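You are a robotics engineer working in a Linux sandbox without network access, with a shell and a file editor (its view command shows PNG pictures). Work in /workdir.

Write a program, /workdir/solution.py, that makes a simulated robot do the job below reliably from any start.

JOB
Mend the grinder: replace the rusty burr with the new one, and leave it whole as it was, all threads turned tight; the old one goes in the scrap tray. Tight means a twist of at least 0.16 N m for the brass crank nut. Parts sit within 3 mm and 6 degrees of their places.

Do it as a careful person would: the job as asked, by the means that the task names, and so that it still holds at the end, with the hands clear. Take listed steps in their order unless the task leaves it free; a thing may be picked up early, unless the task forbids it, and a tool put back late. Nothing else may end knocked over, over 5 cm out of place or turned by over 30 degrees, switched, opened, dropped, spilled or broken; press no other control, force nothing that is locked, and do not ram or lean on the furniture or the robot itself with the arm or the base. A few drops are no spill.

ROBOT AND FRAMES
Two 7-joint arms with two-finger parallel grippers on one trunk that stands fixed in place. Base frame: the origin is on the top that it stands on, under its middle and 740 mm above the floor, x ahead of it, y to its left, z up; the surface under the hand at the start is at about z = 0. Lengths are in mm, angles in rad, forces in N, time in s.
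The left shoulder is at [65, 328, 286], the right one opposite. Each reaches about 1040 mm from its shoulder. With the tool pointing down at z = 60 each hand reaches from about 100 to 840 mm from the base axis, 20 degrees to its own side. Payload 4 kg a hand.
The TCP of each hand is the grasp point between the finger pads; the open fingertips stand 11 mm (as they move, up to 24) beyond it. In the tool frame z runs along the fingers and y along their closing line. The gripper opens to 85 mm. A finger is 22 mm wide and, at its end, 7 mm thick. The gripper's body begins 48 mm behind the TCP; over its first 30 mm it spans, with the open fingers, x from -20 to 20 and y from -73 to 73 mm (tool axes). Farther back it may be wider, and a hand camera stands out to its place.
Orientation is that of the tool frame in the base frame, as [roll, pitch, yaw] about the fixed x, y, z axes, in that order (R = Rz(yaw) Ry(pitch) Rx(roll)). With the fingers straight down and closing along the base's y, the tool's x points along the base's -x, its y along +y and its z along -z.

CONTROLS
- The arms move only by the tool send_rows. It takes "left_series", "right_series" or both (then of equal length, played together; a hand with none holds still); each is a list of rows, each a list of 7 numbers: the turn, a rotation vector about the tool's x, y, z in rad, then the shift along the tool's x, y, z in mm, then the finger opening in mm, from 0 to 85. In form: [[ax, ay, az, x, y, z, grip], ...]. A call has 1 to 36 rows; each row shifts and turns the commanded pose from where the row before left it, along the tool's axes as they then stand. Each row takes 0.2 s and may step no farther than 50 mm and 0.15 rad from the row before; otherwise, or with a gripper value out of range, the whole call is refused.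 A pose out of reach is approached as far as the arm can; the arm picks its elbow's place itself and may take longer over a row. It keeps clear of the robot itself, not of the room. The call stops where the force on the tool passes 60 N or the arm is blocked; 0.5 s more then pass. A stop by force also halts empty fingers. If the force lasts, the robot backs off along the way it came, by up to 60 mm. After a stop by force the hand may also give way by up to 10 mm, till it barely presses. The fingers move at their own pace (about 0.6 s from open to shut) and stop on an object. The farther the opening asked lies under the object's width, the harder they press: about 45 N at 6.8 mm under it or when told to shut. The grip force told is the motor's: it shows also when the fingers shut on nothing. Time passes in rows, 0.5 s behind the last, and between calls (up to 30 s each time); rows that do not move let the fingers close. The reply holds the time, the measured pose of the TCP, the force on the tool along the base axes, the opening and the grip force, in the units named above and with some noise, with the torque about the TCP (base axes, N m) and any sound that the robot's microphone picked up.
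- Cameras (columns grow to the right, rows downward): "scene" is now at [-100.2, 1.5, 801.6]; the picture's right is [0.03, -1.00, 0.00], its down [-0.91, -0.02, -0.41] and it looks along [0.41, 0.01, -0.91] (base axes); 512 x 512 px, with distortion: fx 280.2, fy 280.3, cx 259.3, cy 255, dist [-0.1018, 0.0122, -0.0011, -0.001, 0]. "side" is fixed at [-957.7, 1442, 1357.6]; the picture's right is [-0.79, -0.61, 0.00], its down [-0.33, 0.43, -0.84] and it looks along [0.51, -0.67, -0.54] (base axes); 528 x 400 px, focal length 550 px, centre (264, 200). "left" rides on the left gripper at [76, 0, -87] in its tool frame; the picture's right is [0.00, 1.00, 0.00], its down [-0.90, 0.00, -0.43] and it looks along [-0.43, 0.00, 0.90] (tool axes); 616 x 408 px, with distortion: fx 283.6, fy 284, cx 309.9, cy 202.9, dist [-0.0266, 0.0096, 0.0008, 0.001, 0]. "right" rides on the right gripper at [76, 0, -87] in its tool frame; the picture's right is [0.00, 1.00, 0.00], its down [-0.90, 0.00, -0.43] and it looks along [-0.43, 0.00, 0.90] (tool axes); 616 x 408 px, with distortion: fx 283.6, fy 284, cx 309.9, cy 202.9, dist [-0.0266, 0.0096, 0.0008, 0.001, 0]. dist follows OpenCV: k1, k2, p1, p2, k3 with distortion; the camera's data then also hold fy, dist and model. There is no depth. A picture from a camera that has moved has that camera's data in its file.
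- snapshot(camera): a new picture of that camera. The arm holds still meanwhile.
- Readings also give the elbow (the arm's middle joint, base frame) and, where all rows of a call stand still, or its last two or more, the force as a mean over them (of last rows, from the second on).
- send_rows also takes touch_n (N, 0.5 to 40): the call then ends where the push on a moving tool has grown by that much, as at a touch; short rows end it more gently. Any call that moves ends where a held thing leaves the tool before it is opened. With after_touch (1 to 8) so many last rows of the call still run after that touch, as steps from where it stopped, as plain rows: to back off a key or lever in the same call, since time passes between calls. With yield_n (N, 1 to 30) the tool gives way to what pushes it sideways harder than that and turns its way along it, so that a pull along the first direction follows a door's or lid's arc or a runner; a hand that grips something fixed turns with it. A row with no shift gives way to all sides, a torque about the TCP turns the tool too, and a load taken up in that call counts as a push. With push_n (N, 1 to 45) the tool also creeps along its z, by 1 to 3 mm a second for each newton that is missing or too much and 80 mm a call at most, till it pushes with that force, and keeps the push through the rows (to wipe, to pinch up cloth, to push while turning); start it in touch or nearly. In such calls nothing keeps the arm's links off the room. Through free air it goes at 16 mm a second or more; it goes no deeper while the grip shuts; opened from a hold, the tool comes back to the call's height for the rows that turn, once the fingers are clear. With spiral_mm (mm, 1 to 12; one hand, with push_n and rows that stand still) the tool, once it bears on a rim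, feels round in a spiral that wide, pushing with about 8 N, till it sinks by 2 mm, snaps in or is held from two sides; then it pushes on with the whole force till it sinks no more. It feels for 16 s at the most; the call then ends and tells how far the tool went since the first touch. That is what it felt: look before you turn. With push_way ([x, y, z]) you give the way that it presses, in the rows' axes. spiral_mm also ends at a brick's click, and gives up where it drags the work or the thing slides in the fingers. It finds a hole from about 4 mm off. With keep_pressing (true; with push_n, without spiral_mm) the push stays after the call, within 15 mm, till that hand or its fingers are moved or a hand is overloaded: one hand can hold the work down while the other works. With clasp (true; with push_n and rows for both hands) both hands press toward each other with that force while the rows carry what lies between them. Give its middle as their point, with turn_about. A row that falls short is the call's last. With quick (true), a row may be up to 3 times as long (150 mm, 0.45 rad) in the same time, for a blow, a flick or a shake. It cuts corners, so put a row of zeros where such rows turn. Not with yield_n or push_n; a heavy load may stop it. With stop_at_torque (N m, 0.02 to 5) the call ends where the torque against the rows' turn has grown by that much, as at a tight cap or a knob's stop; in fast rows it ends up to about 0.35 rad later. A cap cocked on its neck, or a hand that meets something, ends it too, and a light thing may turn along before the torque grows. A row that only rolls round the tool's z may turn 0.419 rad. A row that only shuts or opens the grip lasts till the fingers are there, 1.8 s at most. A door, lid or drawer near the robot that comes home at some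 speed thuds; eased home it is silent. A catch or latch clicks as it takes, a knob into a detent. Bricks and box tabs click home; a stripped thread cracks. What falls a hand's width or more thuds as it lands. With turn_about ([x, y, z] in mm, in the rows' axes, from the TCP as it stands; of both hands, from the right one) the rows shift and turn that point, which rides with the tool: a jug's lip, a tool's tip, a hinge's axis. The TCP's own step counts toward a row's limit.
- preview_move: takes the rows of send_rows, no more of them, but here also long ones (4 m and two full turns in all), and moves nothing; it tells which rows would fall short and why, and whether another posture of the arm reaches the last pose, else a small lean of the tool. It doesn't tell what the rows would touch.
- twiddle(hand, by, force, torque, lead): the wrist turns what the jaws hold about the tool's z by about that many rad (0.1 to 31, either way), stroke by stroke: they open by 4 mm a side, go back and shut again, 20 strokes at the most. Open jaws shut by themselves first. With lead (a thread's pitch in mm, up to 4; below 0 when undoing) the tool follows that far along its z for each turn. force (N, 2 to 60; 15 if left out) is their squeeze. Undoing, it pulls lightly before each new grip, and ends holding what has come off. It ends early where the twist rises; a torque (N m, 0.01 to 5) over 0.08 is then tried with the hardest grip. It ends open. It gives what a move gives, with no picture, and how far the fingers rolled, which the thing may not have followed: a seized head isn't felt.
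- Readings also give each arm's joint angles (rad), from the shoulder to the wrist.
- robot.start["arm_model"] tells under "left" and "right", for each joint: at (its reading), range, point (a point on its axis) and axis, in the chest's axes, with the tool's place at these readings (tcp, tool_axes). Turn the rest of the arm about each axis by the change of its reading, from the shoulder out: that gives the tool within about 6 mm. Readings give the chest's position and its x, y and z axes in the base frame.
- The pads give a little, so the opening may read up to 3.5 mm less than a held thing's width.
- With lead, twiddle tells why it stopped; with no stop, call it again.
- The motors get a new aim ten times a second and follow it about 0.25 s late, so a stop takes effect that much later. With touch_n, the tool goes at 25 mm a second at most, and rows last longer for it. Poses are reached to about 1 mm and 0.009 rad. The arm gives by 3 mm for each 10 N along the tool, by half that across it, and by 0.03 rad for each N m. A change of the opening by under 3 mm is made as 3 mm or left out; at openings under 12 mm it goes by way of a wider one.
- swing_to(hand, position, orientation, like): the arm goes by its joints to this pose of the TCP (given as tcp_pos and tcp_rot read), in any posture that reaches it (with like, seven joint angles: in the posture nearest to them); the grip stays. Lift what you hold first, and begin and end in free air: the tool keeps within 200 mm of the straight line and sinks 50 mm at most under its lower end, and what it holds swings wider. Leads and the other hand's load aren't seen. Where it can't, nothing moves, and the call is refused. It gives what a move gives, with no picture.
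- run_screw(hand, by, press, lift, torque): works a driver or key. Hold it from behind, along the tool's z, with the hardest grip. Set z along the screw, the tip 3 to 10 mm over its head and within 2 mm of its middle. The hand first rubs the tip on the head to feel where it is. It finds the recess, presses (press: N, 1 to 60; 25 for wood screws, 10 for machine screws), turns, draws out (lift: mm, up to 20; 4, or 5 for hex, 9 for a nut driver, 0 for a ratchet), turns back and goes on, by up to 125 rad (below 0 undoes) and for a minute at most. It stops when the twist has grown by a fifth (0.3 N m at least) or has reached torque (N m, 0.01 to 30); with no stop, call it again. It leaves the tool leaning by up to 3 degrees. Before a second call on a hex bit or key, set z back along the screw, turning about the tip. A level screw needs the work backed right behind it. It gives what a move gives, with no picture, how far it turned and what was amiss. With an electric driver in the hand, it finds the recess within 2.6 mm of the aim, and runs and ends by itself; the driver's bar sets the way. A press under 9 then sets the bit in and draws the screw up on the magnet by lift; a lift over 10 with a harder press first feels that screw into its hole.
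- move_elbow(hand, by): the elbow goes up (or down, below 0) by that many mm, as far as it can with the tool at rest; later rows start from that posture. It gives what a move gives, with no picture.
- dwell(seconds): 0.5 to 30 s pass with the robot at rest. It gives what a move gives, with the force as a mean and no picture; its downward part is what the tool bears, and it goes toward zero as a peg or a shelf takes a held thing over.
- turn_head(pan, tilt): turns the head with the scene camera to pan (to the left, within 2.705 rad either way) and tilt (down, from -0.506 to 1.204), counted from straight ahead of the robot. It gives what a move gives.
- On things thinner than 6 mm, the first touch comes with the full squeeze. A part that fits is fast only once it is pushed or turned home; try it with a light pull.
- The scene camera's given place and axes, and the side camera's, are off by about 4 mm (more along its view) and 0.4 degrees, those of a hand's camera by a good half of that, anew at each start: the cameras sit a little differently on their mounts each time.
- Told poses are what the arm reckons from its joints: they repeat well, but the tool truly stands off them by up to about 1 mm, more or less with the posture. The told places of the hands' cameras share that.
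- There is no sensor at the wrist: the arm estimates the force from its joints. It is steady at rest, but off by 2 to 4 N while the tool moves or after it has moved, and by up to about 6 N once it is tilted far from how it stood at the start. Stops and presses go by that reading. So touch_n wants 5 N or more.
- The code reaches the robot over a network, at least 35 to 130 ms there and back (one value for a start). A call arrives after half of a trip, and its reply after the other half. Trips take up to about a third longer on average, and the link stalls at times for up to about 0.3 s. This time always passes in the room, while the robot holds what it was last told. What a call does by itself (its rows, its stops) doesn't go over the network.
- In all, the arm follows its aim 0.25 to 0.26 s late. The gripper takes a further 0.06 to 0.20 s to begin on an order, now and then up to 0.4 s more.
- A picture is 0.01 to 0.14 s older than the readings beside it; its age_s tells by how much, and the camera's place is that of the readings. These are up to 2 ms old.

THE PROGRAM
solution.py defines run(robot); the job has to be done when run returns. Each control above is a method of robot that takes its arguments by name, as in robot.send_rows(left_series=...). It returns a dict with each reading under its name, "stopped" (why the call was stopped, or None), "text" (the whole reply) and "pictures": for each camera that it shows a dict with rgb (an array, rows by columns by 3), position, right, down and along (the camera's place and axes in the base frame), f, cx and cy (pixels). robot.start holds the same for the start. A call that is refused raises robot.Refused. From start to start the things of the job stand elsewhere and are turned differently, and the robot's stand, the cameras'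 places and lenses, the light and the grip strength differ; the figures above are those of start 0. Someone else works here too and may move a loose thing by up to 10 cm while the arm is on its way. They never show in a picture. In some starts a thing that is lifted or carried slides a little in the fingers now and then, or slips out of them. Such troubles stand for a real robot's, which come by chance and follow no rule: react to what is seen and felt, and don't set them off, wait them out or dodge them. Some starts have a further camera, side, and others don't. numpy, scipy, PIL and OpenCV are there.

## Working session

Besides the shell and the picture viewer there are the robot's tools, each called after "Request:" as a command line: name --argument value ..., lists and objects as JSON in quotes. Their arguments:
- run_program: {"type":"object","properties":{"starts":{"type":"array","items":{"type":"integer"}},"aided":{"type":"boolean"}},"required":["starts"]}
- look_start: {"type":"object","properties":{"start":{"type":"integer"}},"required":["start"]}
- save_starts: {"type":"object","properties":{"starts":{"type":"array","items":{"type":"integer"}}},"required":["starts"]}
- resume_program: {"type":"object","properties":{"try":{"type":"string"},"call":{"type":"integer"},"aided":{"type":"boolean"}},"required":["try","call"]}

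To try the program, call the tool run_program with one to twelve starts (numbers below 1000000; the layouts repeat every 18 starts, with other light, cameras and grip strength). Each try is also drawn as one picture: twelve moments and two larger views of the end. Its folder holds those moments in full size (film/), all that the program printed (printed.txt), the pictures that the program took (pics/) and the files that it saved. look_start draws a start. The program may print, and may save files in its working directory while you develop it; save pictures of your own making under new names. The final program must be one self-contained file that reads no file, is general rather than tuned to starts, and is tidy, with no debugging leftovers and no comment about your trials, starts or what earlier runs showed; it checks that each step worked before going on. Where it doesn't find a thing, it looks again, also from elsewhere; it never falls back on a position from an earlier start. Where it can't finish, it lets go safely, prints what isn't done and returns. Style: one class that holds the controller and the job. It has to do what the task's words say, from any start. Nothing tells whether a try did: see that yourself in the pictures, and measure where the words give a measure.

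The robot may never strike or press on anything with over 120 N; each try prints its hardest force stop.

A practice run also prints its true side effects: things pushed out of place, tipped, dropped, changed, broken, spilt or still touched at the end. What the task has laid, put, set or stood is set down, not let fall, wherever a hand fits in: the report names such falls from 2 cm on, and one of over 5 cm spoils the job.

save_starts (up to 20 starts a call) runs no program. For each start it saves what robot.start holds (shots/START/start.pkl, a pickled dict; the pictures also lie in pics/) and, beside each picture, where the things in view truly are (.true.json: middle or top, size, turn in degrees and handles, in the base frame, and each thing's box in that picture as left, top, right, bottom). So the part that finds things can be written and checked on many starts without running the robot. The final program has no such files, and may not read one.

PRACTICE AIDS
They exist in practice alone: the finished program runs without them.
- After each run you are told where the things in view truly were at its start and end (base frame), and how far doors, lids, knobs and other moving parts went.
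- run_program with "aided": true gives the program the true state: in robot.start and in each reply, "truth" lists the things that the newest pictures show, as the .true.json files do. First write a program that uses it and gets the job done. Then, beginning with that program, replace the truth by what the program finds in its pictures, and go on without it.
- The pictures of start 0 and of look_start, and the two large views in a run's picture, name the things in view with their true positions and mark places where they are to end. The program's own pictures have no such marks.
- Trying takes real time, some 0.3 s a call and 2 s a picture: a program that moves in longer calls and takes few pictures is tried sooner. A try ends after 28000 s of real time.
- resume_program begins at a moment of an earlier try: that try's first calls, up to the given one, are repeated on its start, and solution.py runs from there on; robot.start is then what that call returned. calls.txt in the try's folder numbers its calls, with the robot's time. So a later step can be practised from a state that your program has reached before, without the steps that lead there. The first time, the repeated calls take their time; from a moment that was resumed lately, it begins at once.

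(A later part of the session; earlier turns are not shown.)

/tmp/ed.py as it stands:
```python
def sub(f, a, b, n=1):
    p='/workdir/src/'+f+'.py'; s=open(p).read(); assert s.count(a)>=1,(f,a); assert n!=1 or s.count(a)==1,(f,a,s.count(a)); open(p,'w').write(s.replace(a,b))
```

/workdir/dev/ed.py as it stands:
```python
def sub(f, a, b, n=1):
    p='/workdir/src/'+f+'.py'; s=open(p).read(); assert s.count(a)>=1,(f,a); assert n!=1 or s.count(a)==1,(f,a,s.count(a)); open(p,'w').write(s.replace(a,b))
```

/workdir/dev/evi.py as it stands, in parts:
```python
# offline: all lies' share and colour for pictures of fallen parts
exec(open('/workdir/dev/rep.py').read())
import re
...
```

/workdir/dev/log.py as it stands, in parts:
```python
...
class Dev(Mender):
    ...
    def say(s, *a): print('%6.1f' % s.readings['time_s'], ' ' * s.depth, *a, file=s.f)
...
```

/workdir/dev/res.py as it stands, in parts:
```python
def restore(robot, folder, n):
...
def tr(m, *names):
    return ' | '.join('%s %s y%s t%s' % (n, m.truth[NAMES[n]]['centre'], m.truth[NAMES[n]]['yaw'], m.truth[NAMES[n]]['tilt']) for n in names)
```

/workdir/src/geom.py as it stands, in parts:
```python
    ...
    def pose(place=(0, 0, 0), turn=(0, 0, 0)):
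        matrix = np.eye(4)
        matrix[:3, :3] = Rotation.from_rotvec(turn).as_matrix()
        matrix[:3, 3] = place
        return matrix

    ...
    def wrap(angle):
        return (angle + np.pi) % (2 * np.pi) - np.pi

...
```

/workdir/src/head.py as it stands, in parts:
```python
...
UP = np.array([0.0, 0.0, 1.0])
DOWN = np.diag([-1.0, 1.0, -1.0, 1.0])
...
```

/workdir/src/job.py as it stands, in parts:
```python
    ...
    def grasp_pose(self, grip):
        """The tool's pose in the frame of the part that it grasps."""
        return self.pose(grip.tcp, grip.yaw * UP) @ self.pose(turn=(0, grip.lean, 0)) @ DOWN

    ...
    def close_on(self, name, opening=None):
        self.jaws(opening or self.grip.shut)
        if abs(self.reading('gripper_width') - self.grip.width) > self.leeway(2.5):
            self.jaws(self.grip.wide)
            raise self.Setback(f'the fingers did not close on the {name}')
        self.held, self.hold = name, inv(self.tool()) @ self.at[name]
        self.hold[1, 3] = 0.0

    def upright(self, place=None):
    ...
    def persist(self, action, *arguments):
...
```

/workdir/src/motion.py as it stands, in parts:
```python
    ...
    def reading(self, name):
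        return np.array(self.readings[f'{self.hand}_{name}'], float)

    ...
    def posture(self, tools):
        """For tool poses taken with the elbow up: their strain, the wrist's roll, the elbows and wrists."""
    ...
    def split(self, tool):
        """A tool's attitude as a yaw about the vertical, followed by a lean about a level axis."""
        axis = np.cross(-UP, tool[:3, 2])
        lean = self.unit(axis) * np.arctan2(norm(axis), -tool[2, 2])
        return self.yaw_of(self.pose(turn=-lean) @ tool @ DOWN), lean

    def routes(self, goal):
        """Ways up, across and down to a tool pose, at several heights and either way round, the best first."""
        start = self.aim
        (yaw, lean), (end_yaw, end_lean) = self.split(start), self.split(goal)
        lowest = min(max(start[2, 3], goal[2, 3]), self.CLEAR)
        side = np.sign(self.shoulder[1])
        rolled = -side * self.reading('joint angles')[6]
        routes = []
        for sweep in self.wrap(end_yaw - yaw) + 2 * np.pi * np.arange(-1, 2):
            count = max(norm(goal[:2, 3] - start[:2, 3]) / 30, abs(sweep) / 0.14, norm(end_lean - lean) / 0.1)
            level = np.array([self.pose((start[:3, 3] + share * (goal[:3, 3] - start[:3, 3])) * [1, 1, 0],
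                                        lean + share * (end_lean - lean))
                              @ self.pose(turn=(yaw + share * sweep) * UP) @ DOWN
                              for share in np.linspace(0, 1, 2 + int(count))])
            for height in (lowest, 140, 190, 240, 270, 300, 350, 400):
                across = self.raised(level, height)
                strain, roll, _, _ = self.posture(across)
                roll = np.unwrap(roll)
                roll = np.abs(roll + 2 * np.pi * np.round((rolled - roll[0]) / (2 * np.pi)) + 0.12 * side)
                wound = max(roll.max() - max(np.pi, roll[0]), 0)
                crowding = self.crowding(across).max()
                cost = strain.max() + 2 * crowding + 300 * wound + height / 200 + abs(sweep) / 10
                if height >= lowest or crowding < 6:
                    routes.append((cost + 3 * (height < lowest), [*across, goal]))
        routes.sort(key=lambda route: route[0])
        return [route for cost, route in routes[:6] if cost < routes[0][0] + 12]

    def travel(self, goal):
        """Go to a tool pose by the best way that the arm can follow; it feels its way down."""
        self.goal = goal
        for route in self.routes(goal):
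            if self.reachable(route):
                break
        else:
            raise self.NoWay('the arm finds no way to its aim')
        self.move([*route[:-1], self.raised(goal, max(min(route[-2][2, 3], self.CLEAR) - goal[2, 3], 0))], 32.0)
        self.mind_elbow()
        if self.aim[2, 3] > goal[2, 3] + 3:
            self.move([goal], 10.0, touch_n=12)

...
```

```bash
cd /workdir && cat > /tmp/e8.py <<'EOF'
import sys; sys.path.insert(0,'/workdir/dev')
from ed import sub
sub('job', '''        self.hold[1, 3] = 0.0
''', '''        self.hold[1, 3] = inv(self.grasp_pose(self.grip))[1, 3]
''')
s=open('/workdir/src/motion.py').read()
a=s.index('    def routes(self, goal):'); b=s.index('    def travel(self, goal):')
new='''    def routes(self, goal):
        """Ways up, across and down to a tool pose, the best first: either way round, level or sloping."""
        start = self.aim
        (yaw, lean), (end_yaw, end_lean) = self.split(start), self.split(goal)
        lowest = min(max(start[2, 3], goal[2, 3]), self.CLEAR)
        profiles = [(z, z, z) for z in (lowest, 140, 190, 240, 270, 300, 350, 400)]
        profiles += [(start[2, 3], z, z) for z in (240, 270) if z > start[2, 3]]
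        profiles += [(z, z, max(goal[2, 3], 120)) for z in (240, 270) if z > goal[2, 3]]
        side = np.sign(self.shoulder[1])
        rolled = -side * self.reading('joint angles')[6]
        routes = []
        for sweep in self.wrap(end_yaw - yaw) + 2 * np.pi * np.arange(-1, 2):
            count = max(norm(goal[:2, 3] - start[:2, 3]) / 30, abs(sweep) / 0.14, norm(end_lean - lean) / 0.1)
            shares = np.linspace(0, 1, 2 + int(count))
            level = np.array([self.pose(start[:3, 3] + share * (goal[:3, 3] - start[:3, 3]), lean + share * (end_lean - lean))
                              @ self.pose(turn=(yaw + share * sweep) * UP) @ DOWN for share in shares])
            for heights in profiles:
                across = level.copy()
                across[:, 2, 3] = np.interp(shares, (0, 0.5, 1), heights)
                strain, roll, _, _ = self.posture(across)
                roll = np.unwrap(roll)
                roll = np.abs(roll + 2 * np.pi * np.round((rolled - roll[0]) / (2 * np.pi)) + 0.12 * side)
                wound = max(roll.max() - max(np.pi, roll[0]), 0)
                crowding, low = self.crowding(across).max(), min(heights) < max(heights[1], lowest)
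                cost = strain.max() + 2 * crowding + 300 * wound + heights[1] / 200 + abs(sweep) / 10 + 3 * low
                if crowding < 6 or not low:
                    routes.append((cost, [*across, goal]))
        routes.sort(key=lambda route: route[0])
        return [route for cost, route in routes[:8] if cost < routes[0][0] + 12]

'''
open('/workdir/src/motion.py','w').write(s[:a]+new+s[b:])
EOF
python3 /tmp/e8.py; cat > /tmp/x.py <<'EOF'

def run(robot):
    t = robot.start['time_s']
    m = restore(robot, '047_start82', 15)
    print(m.held, m.fallen)
    try:
        m.persist(m.install, 'crank')
        print('done', m.readings['time_s'] - t)
    except Exception as e: print('EXC', repr(e)); m.say('!! EXC', traceback.format_exc())
    print(tr(m, 'crank'))
EOF
grep -e PIC runs/047_start82/log.txt | tail -3; grep -e ' 862\.' -e ' 861\.' runs/047_start82/calls.txt | head
```

```text
 849.6      #72 PIC 14
 856.4      #77 PIC 15
 862.5    #81 PIC 16
489 861.1 s send_rows
490 862.5 s send_rows
491 862.7 s snapshot
```

```bash
cd /workdir && ls && cat build.sh && wc -l src/*.py
```

```text
build.sh
dev
pics
runs
shots
solution.py
src
src_bak1
src_bak2
src_bak3
src_bak4
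start0
#!/bin/bash
cd /workdir
cat src/head.py src/geom.py src/models.py src/vision.py src/motion.py src/find.py src/job.py > solution.py
if [ "$1" = dev ]; then
python3 - >> solution.py <<'PY'
import re
s=open('/workdir/src/find.py').read()+open('/workdir/src/job.py').read()
skip='leeway wood_tone scrapped look is_round colour_fit sight over aim_at choose_grip places cell map_table seat record hiders lock grasp_pose clear_height upright run persist lose roll regrip free_places fit_hold'.split()
print('\n\nDEV_METHODS =',[n for n in re.findall(r'\n    def (\w+)\(self',s) if n not in skip]+['travel'])
PY
cat dev/log.py >> solution.py; [ -n "$2" ] && cat "$2" >> solution.py
else cat src/tail.py >> solution.py; fi
python3 -c "import solution"
  292 src/find.py
   38 src/geom.py
   82 src/head.py
  413 src/job.py
  128 src/models.py
  230 src/motion.py
    4 src/tail.py
  237 src/vision.py
 1424 total
```

```bash
cd /workdir && cat src/head.py src/geom.py src/models.py
```

```text
"""Replace the rusty burr of a spice grinder with the new one, and put the grinder together again.

Lengths are in mm and angles in rad. A pose is a 4 x 4 matrix in the base frame; the origin of a
thing lies on its axis, at its foot.
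"""
from types import SimpleNamespace

import cv2
import numpy as np
from numpy.linalg import inv, norm
from scipy.ndimage import maximum_filter1d
from scipy.optimize import least_squares
from scipy.spatial import ConvexHull
from scipy.spatial.transform import Rotation


UP = np.array([0.0, 0.0, 1.0])
DOWN = np.diag([-1.0, 1.0, -1.0, 1.0])
YAWS = np.arange(36) * np.pi / 18


class Mender:
    """The controller and the job."""

    class Setback(Exception):
        """A step went wrong, but may be tried again."""

    class NoWay(Setback):
        """The arm cannot get to a pose, and has not moved."""

    class Failed(Exception):
        """The job cannot go on."""

    UPPER_ARM, FOREARM, HAND = 420.8, 314.3, 309.6
    REST = [0.15, 0.0, 0.0, 1.2, 0.0, 1.94, 1.57]
    TRAY_FLOOR, PLATE, SHAFT_TOP = 4.0, 72.0, 172.0
    PITCH, TURNS, TIGHT = 1.25, 6.0, 0.16
    CLEAR = 270.0

    # The height of each part's foot on the grinder, and the height where it first has to fit.
    SEAT = {'old burr': 75.0, 'new burr': 75.0, 'hopper': 72.0, 'crank': 145.0, 'nut': 158.0}
    ENTRY = {'new burr': 172.0, 'hopper': 88.0, 'crank': 172.0, 'nut': 172.0}

    # The hand leans to take a burr, as the shaft would meet its palm.
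    BURR_GRIP = SimpleNamespace(yaw=0.0, lean=0.675, tcp=(5.3, 0, 27.0), wide=62, shut=36, width=43.6)
    GRIPS = {
        'nut': SimpleNamespace(yaw=0.0, lean=0.0, tcp=(0, 0, 25.5), wide=50, shut=20, width=29.6),
        'crank': SimpleNamespace(yaw=0.0, lean=0.0, tcp=(25.5, 0, 25.0), wide=34, shut=0, width=13.0),
        'hopper': SimpleNamespace(yaw=0.0, lean=0.0, tcp=(0, 0, 67.0), wide=80, shut=51, width=58.0),
        'old burr': BURR_GRIP, 'new burr': BURR_GRIP,
    }

    # Further points to grip, with the width there: upright, fallen and across the axis, fallen and along the axis.
    BURR_CONTACTS = [((0, 0, 6.5), 43.6), ((0, 0, 6.5), 43.6), ((0, 0, 11), 22.0)]
    CONTACTS = {
        'nut': [((0, 0, 10), 29.6), ((0, 0, 10), 29.6), ((0, 0, 7.5), 15.0)],
        'crank': [((72.5, 0, 24.5), 24.0), ((72.5, 0, 24.5), 24.0), ((72.5, 0, 20), 39.5)],
        'hopper': [((0, 0, 58), 58.0), ((0, 0, 11), 52.8), ((0, 0, 33), 65.7)],
        'old burr': BURR_CONTACTS, 'new burr': BURR_CONTACTS,
    }

    # Balls that cover the hand and its cameras: x, y, z in the tool frame, and radius.
    HAND_BALLS = np.array([
        [0, 30, 5, 16], [0, -30, 5, 16], [0, 50, -35, 24], [0, -50, -35, 24], [0, 42, -65, 30], [0, -42, -65, 30],
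        [0, 0, -95, 45], [0, 0, -145, 48], [0, 0, -200, 48], [0, 0, -255, 52], [0, 0, -310, 58],
        [80, 0, -95, 28], [60, 25, -165, 32], [60, -25, -165, 32]], float)

    def __init__(self, robot):
        self.robot = robot
        self.readings = dict(robot.start)
        self.shapes = self.build_shapes()
        self.lies = {name: self.build_lies(name) for name in self.GRIPS}
        self.hand = self.shoulder = self.aim = self.goal = None
        self.opening = 85.0
        self.mount = np.eye(4)
        self.wood = self.table = self.bare = self.inland = None
        self.at = {}
        self.fitted = {name: self.pose(self.SEAT[name] * UP) for name in ('old burr', 'hopper', 'crank', 'nut')}
        self.crank_yaw = None
        self.grip = self.held = self.hold = self.fallen = None
        self.awkward = []

    # ------------------------------------------------------------------ geometry

    @staticmethod
    def pose(place=(0, 0, 0), turn=(0, 0, 0)):
        matrix = np.eye(4)
        matrix[:3, :3] = Rotation.from_rotvec(turn).as_matrix()
        matrix[:3, 3] = place
        return matrix

    @staticmethod
    def apply(pose, points):
        return np.asarray(points, float) @ pose[:3, :3].T + pose[:3, 3]

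    @staticmethod
    def unit(vectors):
        return vectors / (norm(vectors, axis=-1, keepdims=True) + 1e-9)

    @staticmethod
    def yaw_of(pose):
        return np.arctan2(pose[1, 0], pose[0, 0])

    @staticmethod
    def wrap(angle):
        return (angle + np.pi) % (2 * np.pi) - np.pi

    @staticmethod
    def ring(radius, z, x=0.0, y=0.0, count=48):
        angle = np.arange(count) * 2 * np.pi / count
        return np.column_stack([x + radius * np.cos(angle), y + radius * np.sin(angle), np.full(count, z)])

    @staticmethod
    def grid(*axes):
        return np.stack(np.meshgrid(*axes, indexing='ij'), -1).reshape(-1, len(axes)).astype(float)

    @staticmethod
    def ramp(value, zero, one):
        return np.clip((value - zero) / (one - zero), 0, 1)

    # ------------------------------------------------------------------ the things

    @staticmethod
    def shape(solids, lines=(), probes=(), halo=None, turns=1, period=2 * np.pi, bulk=None):
        """A thing, as the cameras see it and as the hand has to keep clear of it.

        solids are convex and give its outline; lines are closed edges on its faces, anticlockwise from outside.
        probes are points of a material; halo is the middle and radius of a circle clear of the first material.
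        turns is the number of yaws worth telling apart within period; bulk is the room that it takes.
        """
        bulk = bulk or solids
        return SimpleNamespace(solids=solids, lines=lines, probes=probes, halo=halo, bulk=bulk, lie=np.eye(4),
                               faces=[np.unique(ConvexHull(solid).equations.round(3), axis=0) for solid in bulk],
                               yaws=np.arange(turns) * period / turns)

    def build_shapes(self):
        ring, grid, shape = self.ring, self.grid, self.shape

        def lathe(*profile, x=0.0):
            return np.vstack([ring(radius, z, x) for radius, z in profile])

        def rounded(half_x, half_y, radius, z):
            corner = ring(radius, z, count=24)
            return corner + np.sign(corner.round(6)) * [half_x - radius, half_y - radius, 0]

        def on_page(along, up):
            points = grid(along, up)
            return np.column_stack([points[:, 0], 150 * points[:, 1] - 96, 265 * points[:, 1]])

        burr = [lathe((21.5, 0), (22, 0.6), (22, 12.5), (11, 22))], [ring(5.5, 21.5), ring(5.5, 0)[::-1]]
        return {
            'body': shape(
                [grid([-60, 60], [-60, 60], [66, 70.7])],
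                [ring(3.35, 74.4, x, y, 16) for x, y in grid([-48, 48], [-48, 48])],
                [('dark', ring(54, 72, count=16)), ('dark', ring(42, 72, count=12))], (50 * UP, 135), 30, np.pi / 2,
                [np.vstack([grid([-68, 68], [-68, 68], [0, 14]), grid([-60, 60], [-60, 60], [self.PLATE])]),
                 lathe((5, self.PLATE), (5, self.SHAFT_TOP))]),
            'nut': shape(
                [lathe((14.6, 5.1), (15.1, 5.7), (15.1, 14.4), (14.6, 15)), lathe((8.3, 0), (8.3, 5.1))],
                [ring(4.55, 14.8), ring(4.3, 0)[::-1], ring(8.3, 0)[::-1]],
                [('brass', ring(8, 10, count=10))], (10 * UP, 24)),
            'crank': shape(
                [lathe((11.5, 0.5), (11.5, 12.7)), grid([8, 78], [-6.5, 6.5], [0.5, 6.8]),
                 lathe((7, 10), (12, 17), (12, 32), (10.5, 36.5), (7, 39.3), (3, 40), x=72.5)],
                [ring(4.6, 12.7), ring(4.6, 0.5)[::-1], grid([10, 78], [-6.5, 6.5], [0.5])[[0, 1, 3, 2]]],
                [('dark', ring(7, 8, count=8)), ('brass', ring(6, 28, 72, count=8)),
                 ('dark', grid(np.arange(14, 40, 5), [-3, 3], [4])), ('no dark', ring(23, 6, count=12)[2:11])],
                turns=48),
            'hopper': shape(
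                [lathe((27.3, 0.3), (27.3, 3)), lathe((26.4, 3), (26.4, 22), (19, 36)),
                 lathe((19, 40), (29, 54.5), (29.1, 66))],
                [ring(25.9, 66), ring(24.5, 0.3)[::-1]],
                [('copper', np.vstack([ring(16, z, count=8) for z in (15, 33, 52)])),
                 ('no wood', ring(24, 4, count=12)), ('no wood', ring(27, 62, count=12))], (33 * UP, 54)),
            'new burr': shape(*burr, [('steel', ring(14, 13, count=12))], (11 * UP, 34)),
            'old burr': shape(*burr, [('rust', ring(14, 13, count=12))], (11 * UP, 34)),
            'tray': shape(
                [np.vstack([rounded(62, 47, 10, 0), rounded(65, 50, 12, 20)])], [],
                [('red', ring(44, 12, count=24)), ('red', grid(np.linspace(-57, 57, 9), np.linspace(-42, 42, 7), [16])),
                 ('no red', np.vstack([grid([-75, 75], np.linspace(-45, 45, 7), [13]),
                                       grid(np.linspace(-60, 60, 9), [-60, 60], [13])]))],
                turns=12, period=np.pi,
                bulk=[wall * [side, side, 1] for side in (1, -1)
                      for wall in (grid([60, 65], [-50, 50], [0, 22]), grid([-65, 65], [45, 50], [0, 22]))]),
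            'leaflet': shape(
                [np.vstack([grid([-210, 210], [-96, 96], [0]), grid([-210, 210], [54], [265])])], [],
                [('no wood', ring(60, 30, count=8)),
                 ('paper', on_page(np.linspace(-195, 195, 9), np.linspace(0.06, 0.94, 6))),
                 ('no paper', np.vstack([on_page([-235, 235], np.linspace(0.1, 0.9, 5)),
                                         on_page(np.linspace(-190, 190, 7), [-0.07, 1.08])])),
                 ('no wood', grid(np.linspace(-200, 200, 5), np.linspace(-85, 85, 4), [0])),
                 ('no paper', grid(np.linspace(-200, 200, 9), [-118], [0]))], turns=36),
            'idle hand': shape([grid([-95, 95], [-80, 80], [-330, 15])]),
        }

    def pinch(self, contact, width, yaw, lean, then, room=np.inf):
        """A grip whose fingertips reach past a point, as far as the table and the room ahead let them.

        then is the way that the part is to lie when it is set down again.
        """
        sin, cos = np.sin(lean), np.cos(lean)
        tip = np.array([min(-10 * sin, room - 1.7 - 11 * cos), 0, max(-10 * cos, 1.7 + 11 * abs(sin) - contact[2])])
        tcp = self.apply(self.pose(contact, yaw * UP), tip + self.fingertip(width) * np.array([sin, 0, cos]))
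        return SimpleNamespace(yaw=yaw, lean=lean, tcp=tcp, wide=min(width + 22, 85), shut=width - 8, width=width, then=then)

    def carrying_grips(self, shape, across, along):
        """Grips from all sides, upright or leaning, that only carry a part to a better place."""
        sides = [across] if len(shape.yaws) == 1 else [across, along] * 2
        return [self.pinch(self.apply(shape.lie, contact), width, quarter * np.pi / 2, lean, shape)
                for quarter, (contact, width) in enumerate(sides) for lean in (0.0, 0.35, 0.7)]

    def lay(self, name, turned, tilt, yaw=0.0, roll=0.0):
        """A part that has fallen over: turned by yaw, tilt and roll about the z, y and x axes.

        Its first grip leans so that, after a quarter turn about the closing line, it sets the part down as turned.
        """
        part, (_, (contact, width), along) = self.shapes[name], self.CONTACTS[name]
        lie = self.pose(turn=(roll, 0, 0)) @ self.pose(turn=(0, -tilt, 0)) @ self.pose(turn=yaw * UP)
        lie = lie @ self.pose(-part.probes[0][1].mean(0))
        lie = self.raised(lie, -self.apply(lie, np.vstack(part.solids))[:, 2].min())
        shape = self.shape([self.apply(lie, solid) for solid in part.solids],
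                           [self.apply(lie, line) for line in part.lines],
                           [(material, self.apply(lie, points)) for material, points in part.probes],
                           part.halo and (self.apply(lie, part.halo[0]), part.halo[1]), 48 if tilt < np.pi else 1)
        shape.lie = lie
        shape.grips = self.carrying_grips(shape, (contact, width), along)
        if name != 'old burr':
            room = self.apply(turned.lie, contact)[2] - (7 if name == 'crank' else 0)
            shape.grips.insert(0, self.pinch(self.apply(lie, contact), width, 0.0, -0.6, turned, room))
        return shape

    def build_lies(self, name):
        """The ways that a part can lie on a level surface, upright first; each has its grips, the usual one first.

        A crank on its back is set down aslant, so that it tips onto its side.
        """
        upright, contact = self.shapes[name], self.CONTACTS[name][0]
        upright.grips = [self.GRIPS[name], *self.carrying_grips(upright, contact, contact)]
        if name == 'crank':
            on_back, aslant = (self.lay(name, upright, 2.78, roll=roll) for roll in (0.0, 0.6))
            on_back.probes[1:2] = [('dark', self.apply(on_back.lie, points))
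                                   for points in (self.grid([70, 75], [-3, 3], [0.5]), self.ring(9, 0.5, count=8))]
            on_back.grips = [self.pinch(self.apply(on_back.lie, (36, 0, 3.6)), 13.0, yaw, 0.0, aslant) for yaw in (0.0, np.pi)]
            return [upright, on_back] + [self.lay(name, upright, tilt, side * np.pi / 2, -side * dip)
                                         for side in (1, -1) for tilt, dip in ((np.pi / 2, 0.0), (1.31, 0.052))]
        on_side = self.lay(name, upright, 1.535 if name == 'hopper' else np.pi / 2)
        return [upright, on_side, self.lay(name, on_side, np.pi)]
```

```bash
cd /workdir && cat src/vision.py src/motion.py
```

```text
    # ------------------------------------------------------------------ pictures

    def develop(self, picture, tool=None, opening=None):
        """A picture with its camera, its gradients and how much each pixel looks like each material."""
        rgb = picture['rgb'].astype(np.float32)
        soft = cv2.GaussianBlur(rgb, (0, 0), 0.8)
        camera = self.pose(picture['position'])
        camera[:3, :3] = np.column_stack([picture['right'], picture['down'], picture['along']])
        view = SimpleNamespace(
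            told=camera, camera=camera if tool is None else camera @ self.mount, tool=tool,
            focal=np.array([picture['f'], picture.get('fy', picture['f'])]),
            middle=np.array([picture['cx'], picture['cy']]) - 0.5, lens=picture.get('dist', np.zeros(5)),
            clear=np.ones(rgb.shape[:2], np.float32))
        if tool is not None:
            for finger in self.fingers(opening):
                self.paint(view, view.clear, self.apply(tool, finger), 0)
            view.clear = cv2.erode(view.clear, np.ones((7, 7)))
        level = np.log(soft + 8)
        tone = np.dstack([level[..., 1], level[..., 0] - level[..., 1], level[..., 2] - level[..., 1]])
        view.slopes, view.colour_slopes = ([cv2.Sobel(image, cv2.CV_32F, *order) / 8 for order in ((1, 0), (0, 1))]
                                           for image in (soft, tone * np.float32([0, 50, 20])))
        view.maps = self.materials(*np.moveaxis(tone - self.wood_tone(view, tone), -1, 0))
        return view

    def wood_tone(self, view, tone):
        """The brightness and colour that the table's wood has in this picture."""
        if self.table is None:
            places = self.grid(np.arange(150, 650, 10), np.arange(-250, 250, 10), [0])
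        else:
            places = self.places(10)
            places = places[self.pick(self.bare, self.cell(places)) > 20]
        pixels = self.project(view, places)
        pixels = pixels[self.pick(self.mask(view, self.at.keys() - {'idle hand'}), pixels) > 0]
        if len(pixels) > 50:
            self.wood = np.median(self.pick(tone, pixels), 0)
        tones = tone[::3, ::3].reshape(-1, 3)
        for width in (0.13, 0.09, 0.06):
            alike = tones[(np.abs(tones - self.wood) < [0.7, width, 1.3 * width]).all(1)]
            self.wood = np.median(alike, 0) if len(alike) > 300 else self.wood
        return self.wood

    def materials(self, light, red, blue):
        """Likeness to each material, from brightness and colour relative to the table's wood."""
        ramp = self.ramp
        grey = ramp(blue - red, 0.12, 0.22) * ramp(red, 0.06, 0)
        maps = {
            'wood': ramp(np.abs(red), 0.1, 0.06) * ramp(np.abs(blue), 0.15, 0.1) * ramp(light, -0.8, -0.6),
            'dark': ramp(light, -0.45, -0.7) * ramp(red, 0.25, 0.1),
            'steel': grey * ramp(light, -0.75, -0.5),
            'brass': ramp(blue, -0.09, -0.18) * ramp(red + 0.15 * blue, 0.26, 0.17) * ramp(light, -1.1, -0.75),
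            'copper': ramp(red, 0.12, 0.22) * ramp(blue, 0.14, 0.06),
            'rust': ramp(red, 0.15, 0.28) * ramp(blue, 0.06, -0.02),
            'red': ramp(red, 0.25, 0.42) * ramp(blue, -0.08, 0),
            'paper': grey * ramp(blue, 0.1, 0.15) * ramp(light, -0.4, -0.2),
        }
        return {**maps, **{'no ' + name: 1 - image for name, image in maps.items()}}

    def fingers(self, opening):
        """Both fingers with their links, as solids in the tool frame."""
        gap, tip = opening / 2, self.fingertip(opening)
        finger = np.vstack([self.grid([-11, 11], [gap, gap + 8], [tip]), self.grid([-11, 11], [gap], [tip - 38]),
                            self.grid([-14, 14], [gap + 22], [tip - 30])])
        links = np.vstack([self.grid([-20, 20], [gap + 3, gap + 28], [tip - 45]), self.grid([-20, 20], [12, 73], [-62])])
        return [solid * [1, side, 1] for solid in (finger, links) for side in (1, -1)]

    @staticmethod
    def fingertip(opening):
        """How far the fingertips stand beyond the TCP."""
        return np.sqrt(57.15 ** 2 - (opening / 2 - 5.9) ** 2) - 33.15

    @staticmethod
    def project(view, points):
        local = (points - view.camera[:3, 3]) @ view.camera[:3, :3]
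        depth = np.maximum(local[..., 2], 1.0)
        x, y = np.clip(local[..., 0] / depth, -4, 4), np.clip(local[..., 1] / depth, -4, 4)
        k1, k2, p1, p2, k3 = view.lens
        r2 = x * x + y * y
        gain = 1 + r2 * (k1 + r2 * (k2 + r2 * k3))
        bent = np.stack([x * gain + 2 * p1 * x * y + p2 * (r2 + 2 * x * x),
                         y * gain + 2 * p2 * x * y + p1 * (r2 + 2 * y * y)], -1)
        return bent * view.focal + view.middle

    @staticmethod
    def pick(image, pixels):
        """The image's values at the nearest pixels, zero outside it."""
        column, row = np.moveaxis(np.rint(pixels).astype(int), -1, 0)
        inside = (column >= 0) & (column < image.shape[1]) & (row >= 0) & (row < image.shape[0])
        values = image[row * inside, column * inside]
        values[~inside] = 0
        return values

    def paint(self, view, image, solid, value):
        pixels = np.clip(self.project(view, solid), -2000, 2000)
        cv2.fillConvexPoly(image, cv2.convexHull(np.rint(pixels).astype(np.int32)), value)

    def mask(self, view, names, moved=np.eye(4)):
        """Where the view is hidden neither by the fingers nor by these things."""
        clear = np.ones_like(view.clear)
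        for name in names:
            for solid in self.shapes[name].bulk:
                self.paint(view, clear, self.apply(moved @ self.at[name], solid), 0)
        return view.clear * cv2.erode(clear, np.ones((5, 5)))

    def likeness(self, view, name, places, yaw, clear, first=None):
        """How well the colours fit a thing that stands at each of the places, from 0 to 1."""
        shape, turn = self.shapes[name], self.pose(turn=yaw * UP)
        probes = shape.probes + [(material, points + self.SEAT[part] * UP) for part in ('hopper', 'nut')
                                 if name == 'body' and part in self.fitted for material, points in self.shapes[part].probes]
        groups = [(view.maps[material], places[:, None] + self.apply(turn, points)) for material, points in probes]
        if shape.halo:
            middle, radius = shape.halo
            middles = places + self.apply(turn, middle)
            ray = self.unit(middles - view.camera[:3, 3])
            across = self.unit(np.cross(ray, view.camera[:3, 0]))
            around = self.ring(radius, 0, count=16)[:, :2] @ np.stack([across, np.cross(ray, across)], 1)
            groups.append((view.maps['no ' + shape.probes[0][0]], middles[:, None] + around))
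        score, least_seen = 1.0, 0.15 if name == 'tray' and self.held else 0.7
        for image, points in groups[:first]:
            pixels = self.project(view, points)
            seen = self.pick(clear, pixels)
            score = score * (self.pick(image, pixels) * seen).mean(1) / np.maximum(seen.mean(1), least_seen)
        return score

    def spot(self, view, name, places, step, clear):
        """The most likely pose of a thing among the places, by its colours, and how well they fit."""
        places = places[self.likeness(view, name, places, 0.0, clear, first=1) > 0.25]
        if not len(places):
            return np.eye(4), 0.0
        yaws = self.shapes[name].yaws if name != 'body' else np.zeros(1)
        spread = yaws[1] if len(yaws) > 1 else 0.0
        for _ in range(3):
            scores = np.array([self.likeness(view, name, places, yaw, clear) for yaw in yaws])
            turn, place = np.unravel_index(scores.argmax(), scores.shape)
            good = (scores[turn] >= 0.98 * scores.max()) & (norm(places - places[place], axis=1) < 4 * step)
            best, yaw = places[good].mean(0), yaws[turn]
            step, spread = step / 2, spread / 2
            places = best + self.grid(np.arange(-4, 5), np.arange(-4, 5), [0]) * step
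            yaws = np.unique(yaw + spread * np.arange(-2, 3))
        return self.pose(best, yaw * UP), scores.max()

    def outline(self, view, name, pose, clear):
        """Points on a thing's visible edges, in its own frame, and the edges' normals in the picture."""
        shape = self.shapes[name]
        hulls = []
        for solid in shape.solids:
            pixels = self.project(view, self.apply(pose, solid)).astype(np.float32)
            order = cv2.convexHull(pixels, returnPoints=False)[:, 0]
            hulls.append((solid[order], pixels[order]))
        eye = self.apply(inv(pose), view.camera[:3, 3])
        loops = [corners for corners, _ in hulls]
        loops += [line for line in shape.lines
                  if self.unit(np.cross(*np.diff(line[:3], axis=0))) @ self.unit(eye - line[0]) > 0.25]
        points, normals = [], []
        for index, corners in enumerate(loops):
            corners = np.vstack([corners, corners[:1]])
            pixels = self.project(view, self.apply(pose, corners))
            run = np.r_[0, np.cumsum(norm(np.diff(pixels, axis=0), axis=1))]
            marks = np.linspace(0, run[-1], int(np.clip(run[-1] / 4, 16, 60)), endpoint=False) + 0.3
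            before, here, after = (np.column_stack([np.interp(marks + shift, run, axis) for axis in corners.T])
                                   for shift in (-0.3, 0, 0.3))
            pixels = self.project(view, self.apply(pose, here))
            along = self.project(view, self.apply(pose, after)) - self.project(view, self.apply(pose, before))
            keep = self.pick(clear, pixels) > 0
            for other, (_, hull) in enumerate(hulls):
                if index < len(hulls) and other != index:
                    keep &= [cv2.pointPolygonTest(hull, tuple(pixel), True) < -1.5 for pixel in pixels]
            points.append(here[keep])
            normals.append(self.unit(along[keep, ::-1] * [1, -1]))
        return np.vstack(points), np.vstack(normals)

    @staticmethod
    def contrast(view, name, pixels, normals):
        """The strength of a thing's edges with these normals at these pixels (points by trials by 2).

        The tray's outline is told from the shading of its rim by colour alone.
        """
        slopes = view.colour_slopes if name == 'tray' else view.slopes
        gx, gy = (cv2.remap(slope, pixels.astype(np.float32), None, cv2.INTER_CUBIC) for slope in slopes)
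        nx, ny = normals[:, 0, None, None], normals[:, 1, None, None]
        across, along = norm(gx * nx + gy * ny, axis=-1), norm(gx * ny - gy * nx, axis=-1)
        return np.maximum(across - 0.5 * along, 0)

    def shift_onto_edges(self, view, name, poses, reach, clear, plane=np.eye(3)[:2]):
        """The pose, among these shifted by up to reach in a plane, whose outline best lies on edges."""
        steps = np.linspace(-reach, reach, 2 * int(min(reach / 0.7, 14)) + 1)
        shifts = self.grid(steps, steps) @ plane
        best = (0.0, poses[0])
        for pose in poses:
            points, normals = self.outline(view, name, pose, clear)
            if len(points) >= 12:
                strength = self.contrast(view, name, self.project(view, self.apply(pose, points)[:, None] + shifts), normals)
                support = (strength / (strength + 8)).mean(0)
                if support.max() > best[0]:
                    best = (support.max(), self.pose(shifts[support.argmax()]) @ pose)
        return best[1]

    def edges(self, view, name, pose, width, clear):
        """The edges found within width pixels of a thing's outline: points, normals, pixels, weights."""
        points, normals = self.outline(view, name, pose, clear)
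        if not len(points):
            return points, normals, normals, np.zeros(0)
        offsets = np.arange(-width, width + 0.01, 0.25)
        pixels = self.project(view, self.apply(pose, points))
        strength = self.contrast(view, name, pixels[:, None] + normals[:, None] * offsets[:, None], normals)
        peaks = strength * (strength >= np.roll(strength, 1, 1)) * (strength >= np.roll(strength, -1, 1))
        peaks[:, [0, -1]] = 0
        best = (peaks * np.exp(-(offsets / width) ** 2)).argmax(1)
        peak = peaks[np.arange(len(points)), best]
        return points, normals, pixels + normals * offsets[best, None], self.ramp(peak, 2, 8)

    def fit(self, sightings, spread, arrange):
        """Fit parameters, with priors of this spread, so that outlines lie on the pictures' edges.

        sightings lists (view, name, mask); arrange(x) gives the pose for each of them.
        Returns the parameters and, for each sighting, the share of its outline that lies on an edge.
        """
        spread = np.array(spread, float)
        x = np.zeros(len(spread))

        def misses(x):
            return [((self.project(view, self.apply(pose, points)) - pixels) * normals).sum(1)
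                    for (view, _, _), pose, (points, normals, pixels, _) in zip(sightings, arrange(x * spread), found)]

        for width, scale in ((4, 1.2), (3, 0.7), (2, 0.45), (2, 0.35)):
            found = [self.edges(view, name, pose, width, clear) for (view, name, clear), pose in zip(sightings, arrange(x * spread))]
            weights = np.concatenate([each[3] for each in found])
            for _ in range(3):
                trust = np.sqrt(weights / (1 + (np.concatenate(misses(x)) / scale) ** 2))
                x = least_squares(lambda x: np.r_[np.concatenate(misses(x)) * trust, x], x, max_nfev=3).x
        shares = [(each[3] * (np.abs(miss) < 0.9)).sum() / max(len(miss), 24) for miss, each in zip(misses(x), found)]
        return x * spread, shares

    def refine(self, view, name, pose, spread, clear):
        """A thing's pose from its edges; spread bounds its shifts and turns along and about its own axes."""
        x, shares = self.fit([(view, name, clear)], spread, lambda x: [pose @ self.pose(x[:3], x[3:])])
        return pose @ self.pose(x[:3], x[3:]), shares[0]

    # ------------------------------------------------------------------ the arm

    def call(self, control, **arguments):
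        reply = getattr(self.robot, control)(**arguments)
        self.readings.update(reply)
        return reply

    def reading(self, name):
        return np.array(self.readings[f'{self.hand}_{name}'], float)

    def tool(self, hand=None):
        hand = hand or self.hand
        turn = Rotation.from_euler('xyz', self.readings[hand + '_tcp_rot']).as_rotvec()
        return self.pose(self.readings[hand + '_tcp_pos'], turn)

    def chain(self, hand, angles):
        """The joints' places and the tool's pose at these joint angles."""
        model = self.robot.start['arm_model'][hand]
        frame = self.pose(self.readings['chest position'])
        frame[:3, :3] = np.transpose(self.readings['chest axes'])
        joints = []
        for point, axis, angle in zip(np.array(model['point']), np.array(model['axis']), np.subtract(angles, model['at'])):
            joints.append(self.apply(frame, point))
            frame = frame @ self.pose(point, self.unit(axis) * angle) @ self.pose(-point)
        tool = self.pose(model['tcp'])
        tool[:3, :3] = np.transpose(model['tool_axes'])
        return joints, frame @ tool

    def rest(self, hand):
        """Swing an arm, elbow up, to where it hides little of the table."""
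        goal = self.chain(hand, self.REST)[1]
        for _ in range(2):
            try:
                self.call('swing_to', hand=hand, position=goal[:3, 3].tolist(), like=self.REST,
                          orientation=Rotation.from_matrix(goal[:3, :3]).as_euler('xyz').tolist())
                break
            except self.robot.Refused:
                self.call('move_elbow', hand=hand, by=200)
        if hand == self.hand:
            self.aim = self.tool()

    @staticmethod
    def between(start, goal):
        """The turn and the shift, in start's own axes, that lead to goal."""
        step = inv(start) @ goal
        return Rotation.from_matrix(step[:3, :3]).as_rotvec(), step[:3, 3]

    def rows(self, path, step, turn_step=0.145):
        """The rows that lead from the present aim through these poses, and the pose after each row."""
        rows, poses = [], [self.aim]
        for goal in path:
            start, (turn, shift) = poses[-1], self.between(poses[-1], goal)
            rolling = norm([*shift, *turn[:2]]) < 1e-7
            count = int(np.ceil(max(norm(shift) / step, norm(turn) / max(turn_step, 0.41 * rolling), 1)))
            for share in np.arange(1, count + 1) / count:
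                poses.append(start @ self.pose(shift * share, turn * share))
                rows.append(np.r_[(*self.between(*poses[-2:]), self.opening)].round(6).tolist())
        return rows, poses[1:]

    def reachable(self, path):
        """Whether the arm could follow this path all the way."""
        path = [path[0], *path[1:-2:1 + len(path) // 30], *path[-2:]]
        reply = self.robot.preview_move(**{self.hand + '_series': self.rows(path, 900.0, 3.0)[0]})
        return 'hand would fall short' not in reply['text']

    def follow(self, path, step=30.0, **options):
        """Move the tool through these poses. Returns whether it was stopped on the way.

        Half of what the tool then lacks is made up in the next move, unless the grinder holds it back.
        """
        rows, poses = self.rows(path, step)
        share = 0.0 if self.held in self.fitted else 0.5
        for first in range(0, len(rows), 36):
            reply = self.call('send_rows', **{self.hand + '_series': rows[first:first + 36]}, **options)
            goal = poses[:first + 36][-1]
            turn, shift = self.between(goal, self.tool())
            short = norm(shift) > (6 if share else 9) or norm(turn) > 0.05
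            self.aim = self.tool() if reply['stopped'] or short else goal @ self.pose(shift * share, turn * share)
            self.check_width()
            if reply['stopped']:
                return True
            if short:
                raise self.Setback('the arm fell short of its aim')
        return False

    def move(self, path, step=30.0, **options):
        if self.follow(path, step, **options):
            raise self.Setback('the hand met something on its way')

    def raised(self, pose, by):
        return self.pose(by * UP) @ pose

    def jaws(self, opening):
        self.opening = float(opening)
        self.call('send_rows', **{self.hand + '_series': [[0.0] * 6 + [self.opening]]})

    def check_width(self):
        if self.held:
            self.at[self.held] = self.tool() @ self.hold
            if self.reading('gripper_width') < self.grip.width - 4.5:
                self.lose(self.held, 'has slipped out of the fingers')

    def centre(self, goal, point):
        """Go to a tool pose until this point of the tool, by the readings, is over its aim."""
        for _ in range(5):
            self.move([goal], 6.0)
            if norm((self.apply(self.tool(), point) - self.apply(goal, point))[:2]) < 0.35:
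                break

    # ------------------------------------------------------------------ planning

    def posture(self, tools):
        """For tool poses taken with the elbow up: their strain, the wrist's roll, the elbows and wrists."""
        wrists = tools[:, :3, 3] - self.HAND * tools[:, :3, 2]
        span = norm(wrists - self.shoulder, axis=1, keepdims=True)
        line = (wrists - self.shoulder) / span
        above = self.unit(UP - line * line[:, 2:])
        along = np.clip((self.UPPER_ARM ** 2 - self.FOREARM ** 2 + span ** 2) / (2 * span), 0, self.UPPER_ARM)
        elbows = self.shoulder + along * line + np.sqrt(self.UPPER_ARM ** 2 - along ** 2) * above
        forearm = self.unit(wrists - elbows)
        local = np.einsum('nij,ni->nj', tools[:, :3, :3], forearm)
        bend = np.arccos(np.clip(local[:, 2], -1, 1))
        under = (np.cross(np.cross(above, line), forearm) * tools[:, :3, 2]).sum(1)
        ahead = ((elbows - self.shoulder) * self.unit(line * [1, 1, 0])).sum(1)
        excess = [(span[:, 0] - 690) / 15, (320 - span[:, 0]) / 25, (0.65 - bend) / 0.12, (bend - 1.8) / 0.08,
                  (0.15 - under) / 0.12, (20 - ahead) / 50]
        return (np.maximum(excess, 0) ** 2).sum(0), np.arctan2(local[:, 1], local[:, 0]), elbows, wrists

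    def distance(self, points, skip=()):
        """About how far the points are from the nearest known thing."""
        nearest = np.full(points.shape[:-1], 1000.0)
        for name, pose in self.at.items():
            if name not in skip and name != self.held:
                local = self.apply(inv(pose), points)
                for faces in self.shapes[name].faces:
                    nearest = np.minimum(nearest, (local @ faces[:, :3].T + faces[:, 3]).max(-1))
        return nearest

    def crowding(self, tools, skip=(), load=True):
        """A cost for each tool pose that grows as the hand, the forearm or the load come near a thing."""
        balls = self.HAND_BALLS
        if self.held and load:
            corners = self.apply(self.hold, np.vstack([solid[::6] for solid in self.shapes[self.held].bulk]))
            balls = np.vstack([balls, np.column_stack([corners, np.full(len(corners), 3.0)])])
        _, _, elbows, wrists = self.posture(tools)
        points = np.einsum('nij,bj->nbi', tools[:, :3, :3], balls[:, :3]) + tools[:, None, :3, 3]
        forearm = wrists[:, None] + (elbows - wrists)[:, None] * np.array([[0.3], [0.6], [1.0]])
        gap = (self.distance(np.concatenate([points, forearm], 1), skip) - np.r_[balls[:, 3], 55, 55, 60]).min(1)
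        return (np.maximum(35 - gap, 0) / 10) ** 2

    def unease(self, tools, skip=()):
        """How poorly each tool pose suits for work.

        That takes in strain, roll, crowding, a wrist beyond the table, and likeness to poses that gave trouble.
        """
        strain, roll, _, wrists = self.posture(tools)
        beyond = [max(0, 60 - cv2.pointPolygonTest(self.table, (x, y), True)) / 60 for x, y, _ in wrists]
        cost = strain + 0.25 * roll ** 2 + self.crowding(tools, skip, load=False) + np.square(beyond)
        for pose in self.awkward:
            near = norm(tools[:, :2, 3] - pose[:2, 3], axis=1) < 60
            cost += 6 * near * self.ramp((tools[:, :3, :3] * pose[:3, :3]).sum((1, 2)), 2, 3)
        return cost

    def yaw_costs(self, place, yaws, hold, rise, skip=()):
        """For upright poses at a place: how poorly the tool, at hold in their frame, suits there and rise above."""
        tools = np.array([self.pose(place, yaw * UP) for yaw in yaws]) @ hold
        return self.unease(tools, skip) + self.unease(self.raised(tools, rise), skip)

    def best_yaw(self, place, hold, rise, skip=(), extra=0.0, swing=0.0):
        """The upright pose at a place that suits best, with an extra cost for each yaw and room to swing either way."""
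        cost = self.yaw_costs(place, YAWS, hold, rise, skip) + extra
        return self.pose(place, YAWS[maximum_filter1d(cost, 1 + 2 * round(swing / YAWS[1]), mode='wrap').argmin()] * UP)

    def split(self, tool):
        """A tool's attitude as a yaw about the vertical, followed by a lean about a level axis."""
        axis = np.cross(-UP, tool[:3, 2])
        lean = self.unit(axis) * np.arctan2(norm(axis), -tool[2, 2])
        return self.yaw_of(self.pose(turn=-lean) @ tool @ DOWN), lean

    def routes(self, goal):
        """Ways up, across and down to a tool pose, the best first: either way round, level or sloping."""
        start = self.aim
        (yaw, lean), (end_yaw, end_lean) = self.split(start), self.split(goal)
        lowest = min(max(start[2, 3], goal[2, 3]), self.CLEAR)
        profiles = [(z, z, z) for z in (lowest, 140, 190, 240, 270, 300, 350, 400)]
        profiles += [(start[2, 3], z, z) for z in (240, 270) if z > start[2, 3]]
        profiles += [(z, z, max(goal[2, 3], 120)) for z in (240, 270) if z > goal[2, 3]]
        side = np.sign(self.shoulder[1])
        rolled = -side * self.reading('joint angles')[6]
        routes = []
        for sweep in self.wrap(end_yaw - yaw) + 2 * np.pi * np.arange(-1, 2):
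            count = max(norm(goal[:2, 3] - start[:2, 3]) / 30, abs(sweep) / 0.14, norm(end_lean - lean) / 0.1)
            shares = np.linspace(0, 1, 2 + int(count))
            level = np.array([self.pose(start[:3, 3] + share * (goal[:3, 3] - start[:3, 3]), lean + share * (end_lean - lean))
                              @ self.pose(turn=(yaw + share * sweep) * UP) @ DOWN for share in shares])
            for heights in profiles:
                across = level.copy()
                across[:, 2, 3] = np.interp(shares, (0, 0.5, 1), heights)
                strain, roll, _, _ = self.posture(across)
                roll = np.unwrap(roll)
                roll = np.abs(roll + 2 * np.pi * np.round((rolled - roll[0]) / (2 * np.pi)) + 0.12 * side)
                wound = max(roll.max() - max(np.pi, roll[0]), 0)
                crowding, low = self.crowding(across).max(), min(heights) < max(heights[1], lowest)
                cost = strain.max() + 2 * crowding + 300 * wound + heights[1] / 200 + abs(sweep) / 10 + 3 * low
                if crowding < 6 or not low:
                    routes.append((cost, [*across, goal]))
        routes.sort(key=lambda route: route[0])
        return [route for cost, route in routes[:8] if cost < routes[0][0] + 12]

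    def travel(self, goal):
        """Go to a tool pose by the best way that the arm can follow; it feels its way down."""
        self.goal = goal
        for route in self.routes(goal):
            if self.reachable(route):
                break
        else:
            raise self.NoWay('the arm finds no way to its aim')
        self.move([*route[:-1], self.raised(goal, max(min(route[-2][2, 3], self.CLEAR) - goal[2, 3], 0))], 32.0)
        self.mind_elbow()
        if self.aim[2, 3] > goal[2, 3] + 3:
            self.move([goal], 10.0, touch_n=12)

    def mind_elbow(self):
        _, roll, elbows, _ = self.posture(self.tool()[None])
        sunk = elbows[0, 2] - self.reading('elbow')[2]
        if sunk > 60 and abs(roll[0]) < 2.4:
            self.call('move_elbow', hand=self.hand, by=float(sunk))
            self.aim = self.tool()
            self.check_width()
```

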